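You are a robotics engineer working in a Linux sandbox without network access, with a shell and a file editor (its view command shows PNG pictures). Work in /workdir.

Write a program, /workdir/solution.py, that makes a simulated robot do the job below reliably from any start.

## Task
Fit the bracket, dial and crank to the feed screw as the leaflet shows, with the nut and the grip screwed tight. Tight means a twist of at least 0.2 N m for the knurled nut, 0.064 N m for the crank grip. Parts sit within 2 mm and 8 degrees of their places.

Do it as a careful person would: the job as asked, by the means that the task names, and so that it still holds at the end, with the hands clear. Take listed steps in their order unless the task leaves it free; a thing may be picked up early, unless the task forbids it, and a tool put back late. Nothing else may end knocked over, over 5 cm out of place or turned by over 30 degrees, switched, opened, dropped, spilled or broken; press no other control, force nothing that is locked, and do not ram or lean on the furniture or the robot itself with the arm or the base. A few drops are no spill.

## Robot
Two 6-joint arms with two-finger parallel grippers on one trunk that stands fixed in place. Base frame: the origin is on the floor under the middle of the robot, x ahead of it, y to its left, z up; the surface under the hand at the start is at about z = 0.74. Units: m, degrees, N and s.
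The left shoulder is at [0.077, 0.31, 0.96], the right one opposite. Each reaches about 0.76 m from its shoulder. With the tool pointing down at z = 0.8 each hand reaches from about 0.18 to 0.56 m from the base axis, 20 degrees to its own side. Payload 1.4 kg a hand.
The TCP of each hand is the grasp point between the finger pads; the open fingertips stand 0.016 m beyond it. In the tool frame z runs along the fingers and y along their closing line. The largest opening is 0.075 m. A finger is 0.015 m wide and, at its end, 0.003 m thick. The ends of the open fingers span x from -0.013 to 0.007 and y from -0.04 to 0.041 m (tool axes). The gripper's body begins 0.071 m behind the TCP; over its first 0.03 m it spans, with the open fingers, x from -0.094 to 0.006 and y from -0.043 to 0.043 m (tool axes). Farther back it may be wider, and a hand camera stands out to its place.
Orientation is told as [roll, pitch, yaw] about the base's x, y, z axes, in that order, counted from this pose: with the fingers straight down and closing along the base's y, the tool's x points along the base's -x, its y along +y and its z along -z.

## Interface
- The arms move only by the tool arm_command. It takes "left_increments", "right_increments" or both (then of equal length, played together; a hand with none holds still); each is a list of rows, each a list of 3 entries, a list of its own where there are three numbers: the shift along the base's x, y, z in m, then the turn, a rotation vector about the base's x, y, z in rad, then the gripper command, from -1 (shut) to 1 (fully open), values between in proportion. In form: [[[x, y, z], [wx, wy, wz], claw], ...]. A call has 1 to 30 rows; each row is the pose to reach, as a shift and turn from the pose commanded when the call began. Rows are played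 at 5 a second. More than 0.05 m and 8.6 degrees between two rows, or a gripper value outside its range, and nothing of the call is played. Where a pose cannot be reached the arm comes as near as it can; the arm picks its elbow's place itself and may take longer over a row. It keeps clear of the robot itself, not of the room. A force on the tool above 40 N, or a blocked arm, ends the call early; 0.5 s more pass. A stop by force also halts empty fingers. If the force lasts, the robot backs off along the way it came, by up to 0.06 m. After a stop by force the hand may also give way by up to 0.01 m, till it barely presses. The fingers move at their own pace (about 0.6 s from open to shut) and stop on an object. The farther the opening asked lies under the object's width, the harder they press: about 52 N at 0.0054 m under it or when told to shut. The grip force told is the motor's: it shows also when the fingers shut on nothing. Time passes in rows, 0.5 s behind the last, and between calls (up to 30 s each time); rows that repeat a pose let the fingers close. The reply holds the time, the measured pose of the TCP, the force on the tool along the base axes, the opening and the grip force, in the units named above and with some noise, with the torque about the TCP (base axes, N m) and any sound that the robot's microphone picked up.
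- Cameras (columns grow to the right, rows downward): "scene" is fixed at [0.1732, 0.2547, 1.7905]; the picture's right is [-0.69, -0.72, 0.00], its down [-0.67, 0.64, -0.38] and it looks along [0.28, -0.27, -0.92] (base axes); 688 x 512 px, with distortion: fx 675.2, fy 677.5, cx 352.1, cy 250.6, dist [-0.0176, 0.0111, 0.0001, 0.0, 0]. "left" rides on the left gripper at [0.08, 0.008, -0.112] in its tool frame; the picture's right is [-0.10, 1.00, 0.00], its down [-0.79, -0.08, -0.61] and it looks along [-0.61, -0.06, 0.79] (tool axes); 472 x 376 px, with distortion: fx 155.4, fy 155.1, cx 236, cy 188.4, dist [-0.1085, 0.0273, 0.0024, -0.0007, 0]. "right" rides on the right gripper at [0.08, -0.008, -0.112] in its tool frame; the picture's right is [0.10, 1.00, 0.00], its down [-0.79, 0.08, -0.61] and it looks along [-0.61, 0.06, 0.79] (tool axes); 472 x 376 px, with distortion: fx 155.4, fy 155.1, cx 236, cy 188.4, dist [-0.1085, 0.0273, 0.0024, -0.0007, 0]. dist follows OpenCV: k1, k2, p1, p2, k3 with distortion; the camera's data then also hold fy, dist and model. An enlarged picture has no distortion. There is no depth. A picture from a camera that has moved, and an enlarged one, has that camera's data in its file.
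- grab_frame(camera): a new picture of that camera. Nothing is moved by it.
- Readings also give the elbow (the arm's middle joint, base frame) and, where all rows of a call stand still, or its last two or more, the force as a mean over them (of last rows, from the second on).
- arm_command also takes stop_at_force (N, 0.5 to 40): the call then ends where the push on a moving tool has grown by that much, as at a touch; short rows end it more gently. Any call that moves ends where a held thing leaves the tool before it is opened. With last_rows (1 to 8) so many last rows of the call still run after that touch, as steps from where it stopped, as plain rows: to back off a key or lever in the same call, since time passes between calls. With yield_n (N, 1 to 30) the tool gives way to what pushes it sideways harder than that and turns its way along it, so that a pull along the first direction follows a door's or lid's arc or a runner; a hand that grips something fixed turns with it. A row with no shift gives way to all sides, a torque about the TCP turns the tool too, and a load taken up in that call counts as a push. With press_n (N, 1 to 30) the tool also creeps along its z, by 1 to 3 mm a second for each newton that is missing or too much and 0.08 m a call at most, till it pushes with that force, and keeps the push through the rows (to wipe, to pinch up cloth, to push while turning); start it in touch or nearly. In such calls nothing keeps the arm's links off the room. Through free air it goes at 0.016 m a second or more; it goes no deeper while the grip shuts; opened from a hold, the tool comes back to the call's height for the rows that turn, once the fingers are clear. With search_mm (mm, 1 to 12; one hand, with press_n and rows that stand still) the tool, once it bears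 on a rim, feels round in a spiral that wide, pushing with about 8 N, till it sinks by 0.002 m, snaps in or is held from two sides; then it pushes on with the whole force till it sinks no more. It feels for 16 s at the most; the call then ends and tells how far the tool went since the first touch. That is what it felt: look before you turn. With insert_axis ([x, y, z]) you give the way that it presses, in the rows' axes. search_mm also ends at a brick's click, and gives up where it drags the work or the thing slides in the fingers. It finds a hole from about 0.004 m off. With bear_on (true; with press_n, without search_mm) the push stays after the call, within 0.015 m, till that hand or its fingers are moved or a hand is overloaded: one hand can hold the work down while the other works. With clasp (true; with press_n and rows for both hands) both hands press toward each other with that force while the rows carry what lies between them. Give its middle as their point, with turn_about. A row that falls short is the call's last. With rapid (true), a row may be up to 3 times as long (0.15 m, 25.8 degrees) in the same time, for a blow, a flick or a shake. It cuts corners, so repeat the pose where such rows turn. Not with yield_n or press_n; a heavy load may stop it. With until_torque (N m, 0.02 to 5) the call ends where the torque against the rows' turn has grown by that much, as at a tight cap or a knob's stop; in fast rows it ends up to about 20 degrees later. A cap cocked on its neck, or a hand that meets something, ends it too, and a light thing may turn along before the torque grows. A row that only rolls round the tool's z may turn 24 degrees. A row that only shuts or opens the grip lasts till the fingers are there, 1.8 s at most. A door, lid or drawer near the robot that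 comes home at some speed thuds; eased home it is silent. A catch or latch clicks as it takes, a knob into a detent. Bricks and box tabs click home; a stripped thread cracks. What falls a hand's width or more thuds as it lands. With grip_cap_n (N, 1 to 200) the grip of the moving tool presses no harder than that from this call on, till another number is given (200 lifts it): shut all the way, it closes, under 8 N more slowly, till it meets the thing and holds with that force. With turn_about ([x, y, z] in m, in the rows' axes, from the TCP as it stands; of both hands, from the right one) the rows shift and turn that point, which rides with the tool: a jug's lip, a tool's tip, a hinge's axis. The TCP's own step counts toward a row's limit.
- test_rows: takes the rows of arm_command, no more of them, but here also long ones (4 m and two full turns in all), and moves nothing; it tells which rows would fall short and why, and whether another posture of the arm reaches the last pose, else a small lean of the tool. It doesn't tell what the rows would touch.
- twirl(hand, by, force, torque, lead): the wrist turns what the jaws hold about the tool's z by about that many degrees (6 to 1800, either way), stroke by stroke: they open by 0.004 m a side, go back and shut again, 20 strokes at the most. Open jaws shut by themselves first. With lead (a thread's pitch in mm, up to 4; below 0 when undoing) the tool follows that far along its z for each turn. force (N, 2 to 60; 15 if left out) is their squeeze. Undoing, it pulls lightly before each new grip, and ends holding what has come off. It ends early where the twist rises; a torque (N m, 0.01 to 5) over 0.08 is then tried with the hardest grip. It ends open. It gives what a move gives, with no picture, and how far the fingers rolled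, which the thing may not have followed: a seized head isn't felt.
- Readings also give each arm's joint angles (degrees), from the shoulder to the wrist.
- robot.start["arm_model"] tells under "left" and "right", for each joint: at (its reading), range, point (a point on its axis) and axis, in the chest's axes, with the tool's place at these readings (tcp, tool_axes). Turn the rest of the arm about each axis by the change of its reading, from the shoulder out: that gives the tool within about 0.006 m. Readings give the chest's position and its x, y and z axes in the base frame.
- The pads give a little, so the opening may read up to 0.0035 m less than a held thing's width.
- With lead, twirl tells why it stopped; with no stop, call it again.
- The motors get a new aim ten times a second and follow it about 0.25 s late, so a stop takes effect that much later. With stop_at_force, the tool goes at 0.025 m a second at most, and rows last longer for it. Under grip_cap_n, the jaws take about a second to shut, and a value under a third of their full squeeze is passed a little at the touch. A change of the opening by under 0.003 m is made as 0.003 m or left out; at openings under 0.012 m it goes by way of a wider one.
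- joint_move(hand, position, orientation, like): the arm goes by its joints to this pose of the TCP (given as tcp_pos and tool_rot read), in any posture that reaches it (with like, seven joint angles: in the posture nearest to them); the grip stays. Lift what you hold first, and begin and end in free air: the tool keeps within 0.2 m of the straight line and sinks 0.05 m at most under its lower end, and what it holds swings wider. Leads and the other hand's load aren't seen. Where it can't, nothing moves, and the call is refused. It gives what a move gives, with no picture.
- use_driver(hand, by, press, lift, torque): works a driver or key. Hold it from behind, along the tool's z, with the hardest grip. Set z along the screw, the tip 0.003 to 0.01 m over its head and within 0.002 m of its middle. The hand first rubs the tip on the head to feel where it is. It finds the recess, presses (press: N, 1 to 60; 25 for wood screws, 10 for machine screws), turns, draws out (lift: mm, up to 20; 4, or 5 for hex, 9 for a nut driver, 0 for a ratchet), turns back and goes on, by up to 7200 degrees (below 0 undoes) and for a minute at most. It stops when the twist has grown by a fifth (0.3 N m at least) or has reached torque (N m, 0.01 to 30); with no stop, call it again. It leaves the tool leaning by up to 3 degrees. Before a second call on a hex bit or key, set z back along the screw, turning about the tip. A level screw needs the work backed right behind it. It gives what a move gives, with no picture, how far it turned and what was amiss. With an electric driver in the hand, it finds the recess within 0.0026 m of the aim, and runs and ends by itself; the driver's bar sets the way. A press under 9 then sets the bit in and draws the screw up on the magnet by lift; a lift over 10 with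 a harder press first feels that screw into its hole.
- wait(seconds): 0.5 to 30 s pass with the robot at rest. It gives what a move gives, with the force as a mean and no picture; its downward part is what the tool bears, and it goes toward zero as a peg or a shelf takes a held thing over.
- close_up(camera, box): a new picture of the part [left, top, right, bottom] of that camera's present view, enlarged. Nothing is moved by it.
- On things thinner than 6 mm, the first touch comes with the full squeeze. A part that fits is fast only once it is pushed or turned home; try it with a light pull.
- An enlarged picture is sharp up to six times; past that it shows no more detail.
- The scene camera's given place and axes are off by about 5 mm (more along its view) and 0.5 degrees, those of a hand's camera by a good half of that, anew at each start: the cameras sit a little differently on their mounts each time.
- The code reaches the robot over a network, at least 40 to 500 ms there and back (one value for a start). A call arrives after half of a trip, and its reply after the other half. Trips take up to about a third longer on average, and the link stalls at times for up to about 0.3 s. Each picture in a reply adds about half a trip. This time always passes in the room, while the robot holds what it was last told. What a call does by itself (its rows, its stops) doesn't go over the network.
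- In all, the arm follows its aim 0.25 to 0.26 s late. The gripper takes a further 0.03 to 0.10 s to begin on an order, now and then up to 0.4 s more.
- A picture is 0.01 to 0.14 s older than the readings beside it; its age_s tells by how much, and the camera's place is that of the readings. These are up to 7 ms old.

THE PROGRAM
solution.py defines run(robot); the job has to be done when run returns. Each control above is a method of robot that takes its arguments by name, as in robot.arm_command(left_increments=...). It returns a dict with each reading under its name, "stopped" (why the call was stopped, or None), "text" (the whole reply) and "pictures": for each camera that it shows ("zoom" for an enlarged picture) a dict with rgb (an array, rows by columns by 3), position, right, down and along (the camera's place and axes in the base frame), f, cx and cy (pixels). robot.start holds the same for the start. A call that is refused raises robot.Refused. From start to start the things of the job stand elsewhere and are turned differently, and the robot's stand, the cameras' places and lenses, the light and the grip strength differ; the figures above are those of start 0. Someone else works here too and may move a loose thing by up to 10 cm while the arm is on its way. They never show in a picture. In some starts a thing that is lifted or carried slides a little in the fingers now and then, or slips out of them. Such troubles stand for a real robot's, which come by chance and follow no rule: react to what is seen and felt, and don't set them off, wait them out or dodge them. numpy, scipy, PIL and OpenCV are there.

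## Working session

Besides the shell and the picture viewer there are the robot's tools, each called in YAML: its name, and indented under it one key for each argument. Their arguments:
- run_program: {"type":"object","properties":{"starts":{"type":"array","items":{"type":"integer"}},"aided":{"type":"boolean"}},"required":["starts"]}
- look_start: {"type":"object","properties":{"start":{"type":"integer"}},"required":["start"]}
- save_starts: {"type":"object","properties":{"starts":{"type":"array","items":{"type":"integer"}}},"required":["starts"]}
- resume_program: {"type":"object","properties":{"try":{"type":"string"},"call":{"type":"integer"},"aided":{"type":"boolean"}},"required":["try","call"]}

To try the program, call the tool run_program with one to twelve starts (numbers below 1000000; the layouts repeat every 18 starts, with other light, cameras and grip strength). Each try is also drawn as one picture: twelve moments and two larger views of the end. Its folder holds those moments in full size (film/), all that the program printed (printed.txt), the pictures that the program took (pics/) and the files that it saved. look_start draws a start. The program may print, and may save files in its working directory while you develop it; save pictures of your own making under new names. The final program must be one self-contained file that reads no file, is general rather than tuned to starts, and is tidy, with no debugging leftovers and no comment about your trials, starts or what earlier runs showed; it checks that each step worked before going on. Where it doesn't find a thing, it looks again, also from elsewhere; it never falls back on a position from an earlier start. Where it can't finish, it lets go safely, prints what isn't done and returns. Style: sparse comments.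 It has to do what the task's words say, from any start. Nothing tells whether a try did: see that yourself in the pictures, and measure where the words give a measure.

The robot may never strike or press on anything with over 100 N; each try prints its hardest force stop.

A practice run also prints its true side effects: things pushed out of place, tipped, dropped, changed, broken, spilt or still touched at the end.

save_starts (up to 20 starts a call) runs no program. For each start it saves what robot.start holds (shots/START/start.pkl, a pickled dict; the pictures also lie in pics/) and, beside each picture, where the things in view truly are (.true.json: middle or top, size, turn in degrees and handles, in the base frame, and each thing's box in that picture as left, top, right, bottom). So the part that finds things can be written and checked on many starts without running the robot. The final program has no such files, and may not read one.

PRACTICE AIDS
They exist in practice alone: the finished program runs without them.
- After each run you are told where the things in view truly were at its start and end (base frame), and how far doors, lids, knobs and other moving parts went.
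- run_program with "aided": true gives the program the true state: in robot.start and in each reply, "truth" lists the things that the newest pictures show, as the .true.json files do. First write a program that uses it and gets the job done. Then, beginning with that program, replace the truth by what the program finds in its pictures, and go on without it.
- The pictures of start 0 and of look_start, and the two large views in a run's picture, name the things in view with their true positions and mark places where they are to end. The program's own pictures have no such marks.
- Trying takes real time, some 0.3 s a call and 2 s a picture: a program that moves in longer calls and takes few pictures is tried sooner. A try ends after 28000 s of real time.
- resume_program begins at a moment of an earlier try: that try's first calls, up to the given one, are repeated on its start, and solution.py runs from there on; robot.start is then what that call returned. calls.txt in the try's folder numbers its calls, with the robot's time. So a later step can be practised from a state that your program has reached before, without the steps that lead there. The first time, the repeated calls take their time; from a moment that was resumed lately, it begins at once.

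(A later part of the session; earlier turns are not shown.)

run_program:
  starts: [512,513,514,515,516,517,518,519,520,521,522,523]
  aided: false

```text
start 512: the program ran to its end; ended at 1754 s after 973 calls; force stops 0; side effects: none; picture: runs/076_start512/film.png
truly, at the start (base frame, m): thrust race middle [0.365, 0.125, 0.766], turned -90.0 degrees; thrust race middle [0.365, 0.185, 0.766], turned -90.0 degrees; screw bracket middle [0.478, 0.185, 0.765], turned -105.0 degrees; dial hub middle [0.485, 0.322, 0.768], turned 136.0 degrees; graduated dial middle [0.393, 0.316, 0.764], turned 17.0 degrees; fibre washer middle [0.365, -0.095, 0.764], turned -90.0 degrees; crank arm middle [0.48, -0.148, 0.768], turned -90.0 degrees; black washer middle [0.365, -0.16, 0.764], turned -90.0 degrees; knurled nut middle [0.326, -0.239, 0.763], turned 38.0 degrees; crank grip middle [0.48, -0.255, 0.788], turned -90.0 degrees; feed screw middle [0.48, 0.015, 0.845], turned -90.0 degrees; feed screw board middle [0.445, 0.015, 0.758], turned -90.0 degrees
truly, at the end (base frame, m): thrust race middle [0.48, 0.014, 0.851], turned -101.0 degrees; thrust race middle [0.48, 0.015, 0.876], turned -112.0 degrees; screw bracket middle [0.48, 0.015, 0.866], turned -91.0 degrees; dial hub middle [0.48, 0.015, 0.894], turned 94.0 degrees; graduated dial middle [0.48, 0.015, 0.893], turned -25.0 degrees; fibre washer middle [0.48, 0.015, 0.904], turned -80.0 degrees; crank arm middle [0.479, 0.001, 0.913], turned -91.0 degrees; black washer middle [0.48, 0.015, 0.921], turned -73.0 degrees; knurled nut middle [0.48, 0.015, 0.93], turned -19.0 degrees; crank grip middle [0.479, -0.029, 0.938], turned -26.0 degrees
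The nut took a twist of 0.53 N m.
The grip took a twist of 0.32 N m.

start 513: the program ran to its end; ended at 1945 s after 1149 calls; force stops 0; side effects: none; picture: runs/076_start513/film.png
truly, at the start (base frame, m): thrust race middle [0.415, 0.225, 0.766], turned -90.0 degrees; thrust race middle [0.415, 0.285, 0.766], turned -90.0 degrees; screw bracket middle [0.6, 0.297, 0.765], turned -76.0 degrees; dial hub middle [0.421, 0.446, 0.768], turned 171.0 degrees; graduated dial middle [0.538, 0.432, 0.764], turned -28.0 degrees; fibre washer middle [0.415, 0.005, 0.764], turned -90.0 degrees; crank arm middle [0.53, -0.049, 0.768], turned -90.0 degrees; black washer middle [0.415, -0.06, 0.764], turned -90.0 degrees; knurled nut middle [0.522, -0.208, 0.763], turned 63.0 degrees; crank grip middle [0.53, -0.155, 0.788], turned -90.0 degrees; feed screw middle [0.53, 0.115, 0.845], turned -90.0 degrees; feed screw board middle [0.495, 0.115, 0.758], turned -90.0 degrees
truly, at the end (base frame, m): screw bracket middle [0.53, 0.114, 0.866], turned -90.0 degrees; graduated dial middle [0.53, 0.115, 0.893], turned -87.0 degrees; fibre washer middle [0.53, 0.115, 0.904], turned -88.0 degrees; crank arm middle [0.53, 0.101, 0.913], turned -90.0 degrees; black washer middle [0.53, 0.114, 0.921], turned -88.0 degrees; knurled nut middle [0.53, 0.114, 0.93], turned -53.0 degrees; crank grip middle [0.53, 0.07, 0.938], turned -39.0 degrees; feed screw middle [0.53, 0.114, 0.845], turned -90.0 degrees
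The nut took a twist of 0.47 N m.
The grip took a twist of 0.17 N m.

start 514: the program ran to its end; ended at 1449 s after 943 calls; force stops 0; side effects: none; picture: runs/076_start514/film.png
truly, at the start (base frame, m): thrust race middle [0.465, 0.025, 0.766], turned -90.0 degrees; thrust race middle [0.465, 0.085, 0.766], turned -90.0 degrees; screw bracket middle [0.395, -0.065, 0.761], turned 95.0 degrees; dial hub middle [0.599, 0.207, 0.768], turned -16.0 degrees; graduated dial middle [0.503, 0.201, 0.764], turned 172.0 degrees; fibre washer middle [0.465, -0.195, 0.764], turned -90.0 degrees; crank arm middle [0.58, -0.249, 0.768], turned -90.0 degrees; black washer middle [0.465, -0.26, 0.764], turned -90.0 degrees; knurled nut middle [0.528, -0.477, 0.747], turned 59.0 degrees; crank grip middle [0.58, -0.355, 0.788], turned -90.0 degrees; feed screw middle [0.58, -0.085, 0.845], turned -90.0 degrees; feed screw board middle [0.545, -0.085, 0.758], turned -90.0 degrees
truly, at the end (base frame, m): thrust race middle [0.58, -0.085, 0.876], turned -102.0 degrees; thrust race middle [0.581, -0.085, 0.851], turned -101.0 degrees; screw bracket middle [0.581, -0.085, 0.866], turned 88.0 degrees; dial hub middle [0.581, -0.085, 0.894], turned -46.0 degrees; graduated dial middle [0.581, -0.085, 0.893], turned 161.0 degrees; fibre washer middle [0.581, -0.085, 0.904], turned -72.0 degrees; crank arm middle [0.58, -0.099, 0.913], turned -91.0 degrees; black washer middle [0.581, -0.085, 0.921], turned -73.0 degrees; knurled nut middle [0.58, -0.085, 0.93], turned -48.0 degrees; crank grip middle [0.58, -0.129, 0.938], turned -14.0 degrees
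The nut took a twist of 0.38 N m.
The grip took a twist of 0.27 N m.

start 515: the program ran to its end; ended at 1589 s after 977 calls; force stops 0; side effects: none; picture: runs/076_start515/film.png
truly, at the start (base frame, m): thrust race middle [0.415, 0.025, 0.766], turned -90.0 degrees; thrust race middle [0.415, 0.085, 0.766], turned -90.0 degrees; screw bracket middle [0.38, 0.252, 0.765], turned 77.0 degrees; dial hub middle [0.547, 0.222, 0.768], turned -138.0 degrees; graduated dial middle [0.463, 0.26, 0.764], turned 149.0 degrees; fibre washer middle [0.415, -0.195, 0.764], turned -90.0 degrees; crank arm middle [0.53, -0.248, 0.768], turned -90.0 degrees; black washer middle [0.415, -0.26, 0.764], turned -90.0 degrees; knurled nut middle [0.36, -0.071, 0.763], turned -26.0 degrees; crank grip middle [0.53, -0.355, 0.788], turned -90.0 degrees; feed screw middle [0.53, -0.085, 0.845], turned -90.0 degrees; feed screw board middle [0.495, -0.085, 0.758], turned -90.0 degrees
truly, at the end (base frame, m): thrust race middle [0.53, -0.085, 0.876], turned -91.0 degrees; thrust race middle [0.53, -0.085, 0.851], turned -100.0 degrees; screw bracket middle [0.53, -0.085, 0.866], turned 89.0 degrees; dial hub middle [0.53, -0.085, 0.894], turned -168.0 degrees; graduated dial middle [0.53, -0.085, 0.893], turned 130.0 degrees; fibre washer middle [0.53, -0.085, 0.904], turned -79.0 degrees; crank arm middle [0.53, -0.098, 0.913], turned -91.0 degrees; black washer middle [0.53, -0.084, 0.921], turned -71.0 degrees; knurled nut middle [0.53, -0.085, 0.93], turned -123.0 degrees; crank grip middle [0.529, -0.129, 0.938], turned -47.0 degrees
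Trying again, as the dial isn't where it was.
The nut took a twist of 0.47 N m.
The grip took a twist of 0.30 N m.

start 516: the program ran to its end; ended at 1875 s after 988 calls; force stops 0; side effects: none; picture: runs/076_start516/film.png
truly, at the start (base frame, m): thrust race middle [0.365, 0.075, 0.766], turned -90.0 degrees; thrust race middle [0.365, 0.135, 0.766], turned -90.0 degrees; screw bracket middle [0.537, 0.079, 0.765], turned -177.0 degrees; dial hub middle [0.405, 0.285, 0.768], turned -80.0 degrees; graduated dial middle [0.375, 0.215, 0.764], turned -90.0 degrees; fibre washer middle [0.365, -0.145, 0.764], turned -90.0 degrees; crank arm middle [0.48, -0.199, 0.768], turned -90.0 degrees; black washer middle [0.365, -0.21, 0.764], turned -90.0 degrees; knurled nut middle [0.307, 0.02, 0.762], turned -23.0 degrees; crank grip middle [0.48, -0.305, 0.788], turned -90.0 degrees; feed screw middle [0.48, -0.035, 0.845], turned -90.0 degrees; feed screw board middle [0.445, -0.035, 0.758], turned -90.0 degrees
truly, at the end (base frame, m): thrust race middle [0.48, -0.035, 0.876], turned -111.0 degrees; thrust race middle [0.48, -0.035, 0.851], turned -101.0 degrees; screw bracket middle [0.48, -0.035, 0.866], turned 89.0 degrees; dial hub middle [0.48, -0.035, 0.894], turned -120.0 degrees; graduated dial middle [0.48, -0.035, 0.893], turned -122.0 degrees; fibre washer middle [0.48, -0.035, 0.904], turned -91.0 degrees; crank arm middle [0.48, -0.048, 0.913], turned -91.0 degrees; black washer middle [0.48, -0.035, 0.921], turned -74.0 degrees; knurled nut middle [0.48, -0.035, 0.93], turned -119.0 degrees; crank grip middle [0.479, -0.079, 0.938], turned -15.0 degrees
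The nut took a twist of 0.40 N m.
The grip took a twist of 0.34 N m.

start 517: the program ran to its end; ended at 1500 s after 928 calls; force stops 0; side effects: none; picture: runs/076_start517/film.png
truly, at the start (base frame, m): thrust race middle [0.415, 0.075, 0.766], turned -90.0 degrees; thrust race middle [0.415, 0.135, 0.766], turned -90.0 degrees; screw bracket middle [0.561, 0.115, 0.765], turned 139.0 degrees; dial hub middle [0.586, 0.272, 0.768], turned -50.0 degrees; graduated dial middle [0.455, 0.283, 0.764], turned 78.0 degrees; fibre washer middle [0.415, -0.145, 0.764], turned -90.0 degrees; crank arm middle [0.53, -0.199, 0.768], turned -90.0 degrees; black washer middle [0.415, -0.21, 0.764], turned -90.0 degrees; knurled nut middle [0.461, -0.367, 0.763], turned -1.0 degrees; crank grip middle [0.53, -0.305, 0.788], turned -90.0 degrees
truly, at the end (base frame, m): thrust race middle [0.53, -0.035, 0.851], turned -101.0 degrees; thrust race middle [0.529, -0.035, 0.876], turned -113.0 degrees; screw bracket middle [0.53, -0.035, 0.866], turned 88.0 degrees; dial hub middle [0.53, -0.035, 0.894], turned -91.0 degrees; graduated dial middle [0.53, -0.035, 0.893], turned 37.0 degrees; fibre washer middle [0.53, -0.035, 0.904], turned -81.0 degrees; crank arm middle [0.53, -0.049, 0.913], turned -91.0 degrees; black washer middle [0.53, -0.035, 0.921], turned -73.0 degrees; knurled nut middle [0.53, -0.035, 0.93], turned -38.0 degrees; crank grip middle [0.529, -0.079, 0.938], turned -15.0 degrees
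The nut took a twist of 0.55 N m.
The grip took a twist of 0.21 N m.

start 518: the program ran to its end; ended at 1882 s after 1012 calls; force stops 0; side effects: none; picture: runs/076_start518/film.png
truly, at the start (base frame, m): thrust race middle [0.365, 0.175, 0.766], turned -90.0 degrees; thrust race middle [0.365, 0.235, 0.766], turned -90.0 degrees; screw bracket middle [0.559, 0.353, 0.765], turned -46.0 degrees; dial hub middle [0.439, 0.358, 0.768], turned 146.0 degrees; graduated dial middle [0.375, 0.315, 0.764], turned -90.0 degrees; fibre washer middle [0.365, -0.045, 0.764], turned -90.0 degrees; crank arm middle [0.48, -0.098, 0.768], turned -90.0 degrees; black washer middle [0.365, -0.11, 0.764], turned -90.0 degrees; knurled nut middle [0.421, -0.114, 0.763], turned 117.0 degrees; crank grip middle [0.48, -0.205, 0.788], turned -90.0 degrees; feed screw middle [0.48, 0.065, 0.845], turned -90.0 degrees; feed screw board middle [0.445, 0.065, 0.758], turned -90.0 degrees
truly, at the end (base frame, m): screw bracket middle [0.48, 0.064, 0.866], turned -90.0 degrees; graduated dial middle [0.479, 0.065, 0.893], turned -121.0 degrees; fibre washer middle [0.479, 0.065, 0.904], turned -101.0 degrees; crank arm middle [0.48, 0.051, 0.913], turned -90.0 degrees; black washer middle [0.48, 0.065, 0.921], turned -92.0 degrees; knurled nut middle [0.479, 0.065, 0.93], turned 47.0 degrees; crank grip middle [0.479, 0.021, 0.938], turned -24.0 degrees
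The nut took a twist of 0.44 N m.
The grip took a twist of 0.25 N m.

start 519: the program ran to its end; ended at 1603 s after 1000 calls; force stops 0; side effects: none; picture: runs/076_start519/film.png
truly, at the start (base frame, m): thrust race middle [0.415, 0.125, 0.766], turned -90.0 degrees; thrust race middle [0.415, 0.185, 0.766], turned -90.0 degrees; screw bracket middle [0.501, 0.137, 0.765], turned 89.0 degrees; dial hub middle [0.564, 0.316, 0.768], turned 175.0 degrees; graduated dial middle [0.455, 0.325, 0.764], turned 162.0 degrees; fibre washer middle [0.415, -0.095, 0.764], turned -90.0 degrees; crank arm middle [0.53, -0.149, 0.768], turned -90.0 degrees; black washer middle [0.415, -0.16, 0.764], turned -90.0 degrees; knurled nut middle [0.526, -0.304, 0.763], turned 12.0 degrees; crank grip middle [0.53, -0.255, 0.788], turned -90.0 degrees; feed screw middle [0.53, 0.015, 0.845], turned -90.0 degrees; feed screw board middle [0.495, 0.015, 0.758], turned -90.0 degrees
truly, at the end (base frame, m): thrust race middle [0.53, 0.014, 0.851], turned -110.0 degrees; thrust race middle [0.53, 0.015, 0.876], turned -112.0 degrees; screw bracket middle [0.529, 0.015, 0.866], turned 88.0 degrees; dial hub middle [0.53, 0.015, 0.894], turned 126.0 degrees; graduated dial middle [0.529, 0.015, 0.893], turned 119.0 degrees; fibre washer middle [0.529, 0.015, 0.904], turned -91.0 degrees; crank arm middle [0.529, 0.001, 0.913], turned -92.0 degrees; black washer middle [0.53, 0.015, 0.921], turned -83.0 degrees; knurled nut middle [0.53, 0.014, 0.93], turned -39.0 degrees; crank grip middle [0.528, -0.029, 0.938], turned -24.0 degrees
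Trying again, as the bracket has left the fingers.
Trying again, as the hub has left the fingers.
The nut took a twist of 0.48 N m.
The grip took a twist of 0.21 N m.

start 520: the program ran to its end; ended at 1638 s after 1059 calls; force stops 0; side effects: none; picture: runs/076_start520/film.png
truly, at the start (base frame, m): thrust race middle [0.415, 0.175, 0.766], turned -90.0 degrees; thrust race middle [0.415, 0.235, 0.766], turned -90.0 degrees; screw bracket middle [0.341, 0.2, 0.759], turned 120.0 degrees; dial hub middle [0.573, 0.318, 0.768], turned 104.0 degrees; graduated dial middle [0.416, 0.375, 0.764], turned 24.0 degrees; fibre washer middle [0.415, -0.045, 0.764], turned -90.0 degrees; crank arm middle [0.53, -0.099, 0.768], turned -90.0 degrees; black washer middle [0.415, -0.11, 0.764], turned -90.0 degrees; knurled nut middle [0.595, -0.041, 0.763], turned 52.0 degrees; crank grip middle [0.53, -0.205, 0.788], turned -90.0 degrees; feed screw middle [0.53, 0.065, 0.845], turned -90.0 degrees; feed screw board middle [0.495, 0.065, 0.758], turned -90.0 degrees
truly, at the end (base frame, m): screw bracket middle [0.53, 0.064, 0.866], turned 90.0 degrees; graduated dial middle [0.529, 0.064, 0.893], turned -28.0 degrees; fibre washer middle [0.53, 0.065, 0.904], turned -101.0 degrees; crank arm middle [0.53, 0.051, 0.913], turned -91.0 degrees; black washer middle [0.53, 0.065, 0.921], turned -83.0 degrees; knurled nut middle [0.53, 0.064, 0.93], turned -44.0 degrees; crank grip middle [0.529, 0.02, 0.938], turned -24.0 degrees
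Trying again, as the hub isn't where it was.
The nut took a twist of 0.42 N m.
The grip took a twist of 0.24 N m.

start 521: the program ran to its end; ended at 1517 s after 981 calls; force stops 0; side effects: none; picture: runs/076_start521/film.png
truly, at the start (base frame, m): thrust race middle [0.365, 0.125, 0.766], turned -90.0 degrees; thrust race middle [0.365, 0.185, 0.766], turned -90.0 degrees; screw bracket middle [0.289, 0.012, 0.761], turned -178.0 degrees; dial hub middle [0.412, 0.357, 0.768], turned -13.0 degrees; graduated dial middle [0.501, 0.294, 0.764], turned -61.0 degrees; fibre washer middle [0.365, -0.095, 0.764], turned -90.0 degrees; crank arm middle [0.48, -0.149, 0.768], turned -90.0 degrees; black washer middle [0.365, -0.16, 0.764], turned -90.0 degrees; knurled nut middle [0.574, -0.165, 0.763], turned 148.0 degrees; crank grip middle [0.48, -0.255, 0.788], turned -90.0 degrees; feed screw middle [0.48, 0.015, 0.845], turned -90.0 degrees; feed screw board middle [0.445, 0.015, 0.758], turned -90.0 degrees
truly, at the end (base frame, m): thrust race middle [0.48, 0.015, 0.851], turned -100.0 degrees; thrust race middle [0.48, 0.014, 0.876], turned -111.0 degrees; screw bracket middle [0.48, 0.014, 0.866], turned -91.0 degrees; dial hub middle [0.48, 0.015, 0.894], turned -63.0 degrees; graduated dial middle [0.48, 0.015, 0.893], turned -102.0 degrees; fibre washer middle [0.48, 0.015, 0.904], turned -80.0 degrees; crank arm middle [0.48, 0.001, 0.913], turned -91.0 degrees; black washer middle [0.48, 0.015, 0.921], turned -72.0 degrees; knurled nut middle [0.48, 0.015, 0.93], turned 75.0 degrees; crank grip middle [0.48, -0.029, 0.938], turned -24.0 degrees
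The nut took a twist of 0.37 N m.
The grip took a twist of 0.27 N m.

start 522: the program ran to its end; ended at 1719 s after 927 calls; force stops 0; side effects: none; picture: runs/076_start522/film.png
truly, at the start (base frame, m): thrust race middle [0.365, 0.025, 0.766], turned -90.0 degrees; thrust race middle [0.365, 0.085, 0.766], turned -90.0 degrees; screw bracket middle [0.44, 0.041, 0.765], turned 139.0 degrees; dial hub middle [0.365, 0.239, 0.768], turned -8.0 degrees; graduated dial middle [0.541, 0.21, 0.764], turned -85.0 degrees; fibre washer middle [0.365, -0.195, 0.764], turned -90.0 degrees; crank arm middle [0.48, -0.249, 0.768], turned -90.0 degrees; black washer middle [0.365, -0.26, 0.764], turned -90.0 degrees; knurled nut middle [0.556, -0.176, 0.763], turned -171.0 degrees; crank grip middle [0.48, -0.355, 0.788], turned -90.0 degrees
truly, at the end (base frame, m): thrust race middle [0.48, -0.085, 0.851], turned -91.0 degrees; thrust race middle [0.48, -0.086, 0.876], turned -112.0 degrees; screw bracket middle [0.48, -0.086, 0.866], turned 90.0 degrees; dial hub middle [0.48, -0.085, 0.894], turned -45.0 degrees; graduated dial middle [0.479, -0.085, 0.893], turned -116.0 degrees; fibre washer middle [0.479, -0.085, 0.904], turned -77.0 degrees; crank arm middle [0.48, -0.099, 0.913], turned -91.0 degrees; black washer middle [0.48, -0.085, 0.921], turned -75.0 degrees; knurled nut middle [0.48, -0.086, 0.93], turned 128.0 degrees; crank grip middle [0.479, -0.13, 0.938], turned -5.0 degrees
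The nut took a twist of 0.34 N m.
The grip took a twist of 0.23 N m.

start 523: the program ran to its end; ended at 1598 s after 1006 calls; force stops 0; side effects: none; picture: runs/076_start523/film.png
truly, at the start (base frame, m): thrust race middle [0.365, 0.225, 0.766], turned -90.0 degrees; thrust race middle [0.365, 0.285, 0.766], turned -90.0 degrees; screw bracket middle [0.513, 0.219, 0.765], turned 124.0 degrees; dial hub middle [0.477, 0.41, 0.768], turned 99.0 degrees; graduated dial middle [0.399, 0.424, 0.764], turned -19.0 degrees; fibre washer middle [0.365, 0.005, 0.764], turned -90.0 degrees; crank arm middle [0.48, -0.048, 0.768], turned -90.0 degrees; black washer middle [0.365, -0.06, 0.764], turned -90.0 degrees; knurled nut middle [0.269, -0.056, 0.747], turned 57.0 degrees; crank grip middle [0.48, -0.155, 0.788], turned -90.0 degrees; feed screw middle [0.48, 0.115, 0.845], turned -90.0 degrees; feed screw board middle [0.445, 0.115, 0.758], turned -90.0 degrees
truly, at the end (base frame, m): screw bracket middle [0.48, 0.115, 0.866], turned 90.0 degrees; graduated dial middle [0.48, 0.115, 0.893], turned -81.0 degrees; fibre washer middle [0.48, 0.115, 0.904], turned -92.0 degrees; crank arm middle [0.479, 0.101, 0.913], turned -92.0 degrees; black washer middle [0.48, 0.115, 0.921], turned -83.0 degrees; knurled nut middle [0.48, 0.115, 0.93], turned -63.0 degrees; crank grip middle [0.478, 0.071, 0.938], turned -38.0 degrees; feed screw middle [0.48, 0.115, 0.845], turned -90.0 degrees; feed screw board middle [0.445, 0.115, 0.758], turned -90.0 degrees
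Trying again, as the bracket isn't where it was.
Trying again, as the bracket has left the fingers.
Trying again, as the bracket has left the fingers.
The nut took a twist of 0.44 N m.
The grip took a twist of 0.19 N m.
```

```bash
cd /workdir && cmp solution.py runs/076_start523/solution.py && echo same as tested; grep -n -E "open\(|pickle|truth|note\(|imwrite|\.save\(|checkpoint" solution.py | head; grep -n "print(" solution.py | cut -c1-140; cat runs/076_start5*/printed.txt | grep -v twist | sort | uniq -c
```

```text
same as tested
2235:        print(f"The {kind.name} took a twist of {max(twists):.2f} N m.")
2379:                print(f"Trying again, as {e}.")
2406:        print(f"Stopped: {trouble}. Not fitted:", ", ".join(p.kind.name for p in job.parts if not p.fitted) or "none")
2410:        print(f"The hands aren't quite clear: {trouble}")
      3 Trying again, as the bracket has left the fingers.
      1 Trying again, as the bracket isn't where it was.
      1 Trying again, as the dial isn't where it was.
      1 Trying again, as the hub has left the fingers.
      1 Trying again, as the hub isn't where it was.
```

View /workdir/runs/076_start523/film.png

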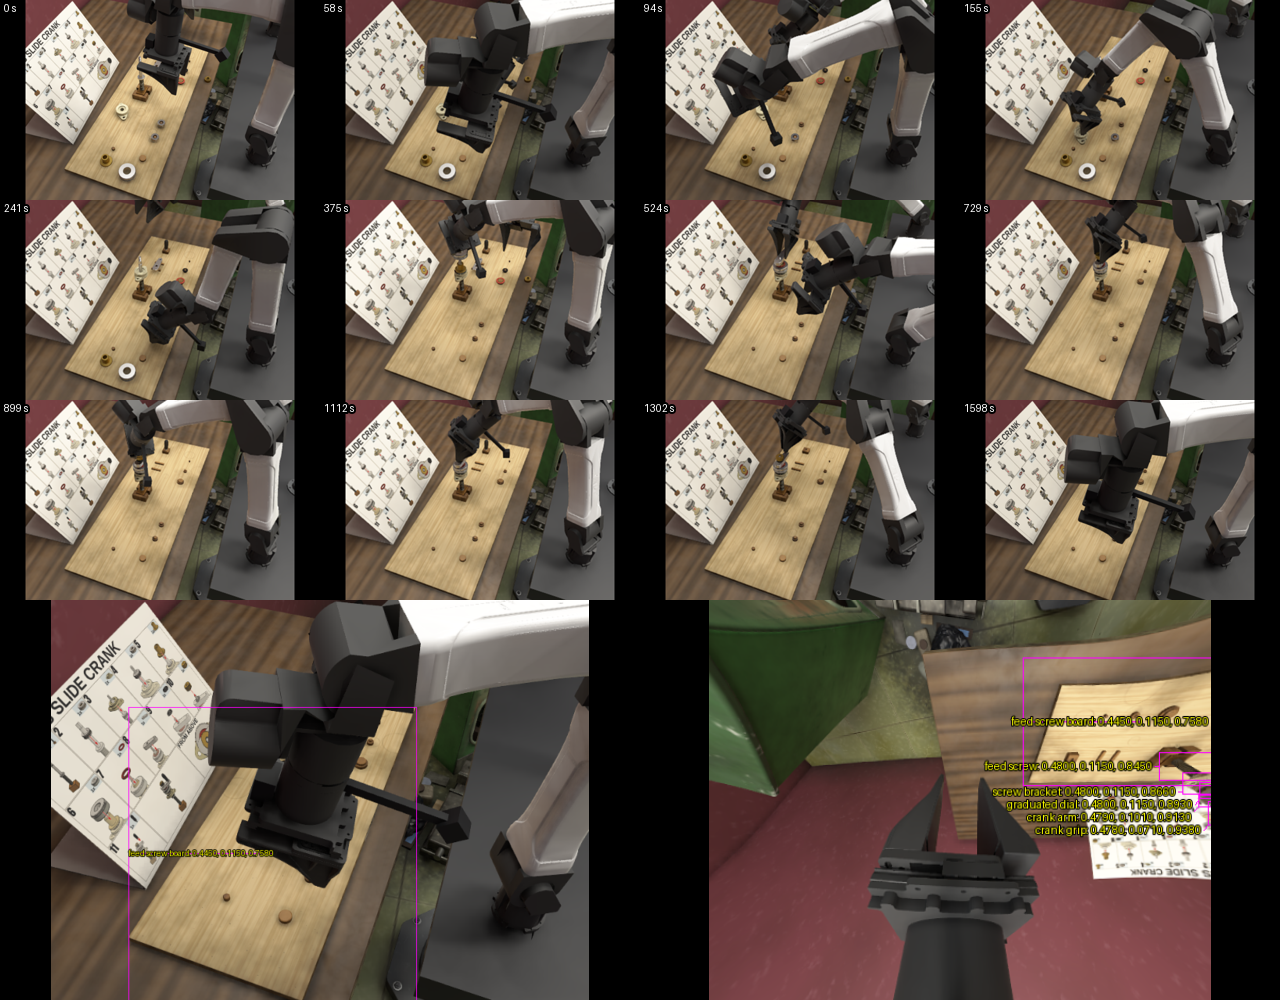

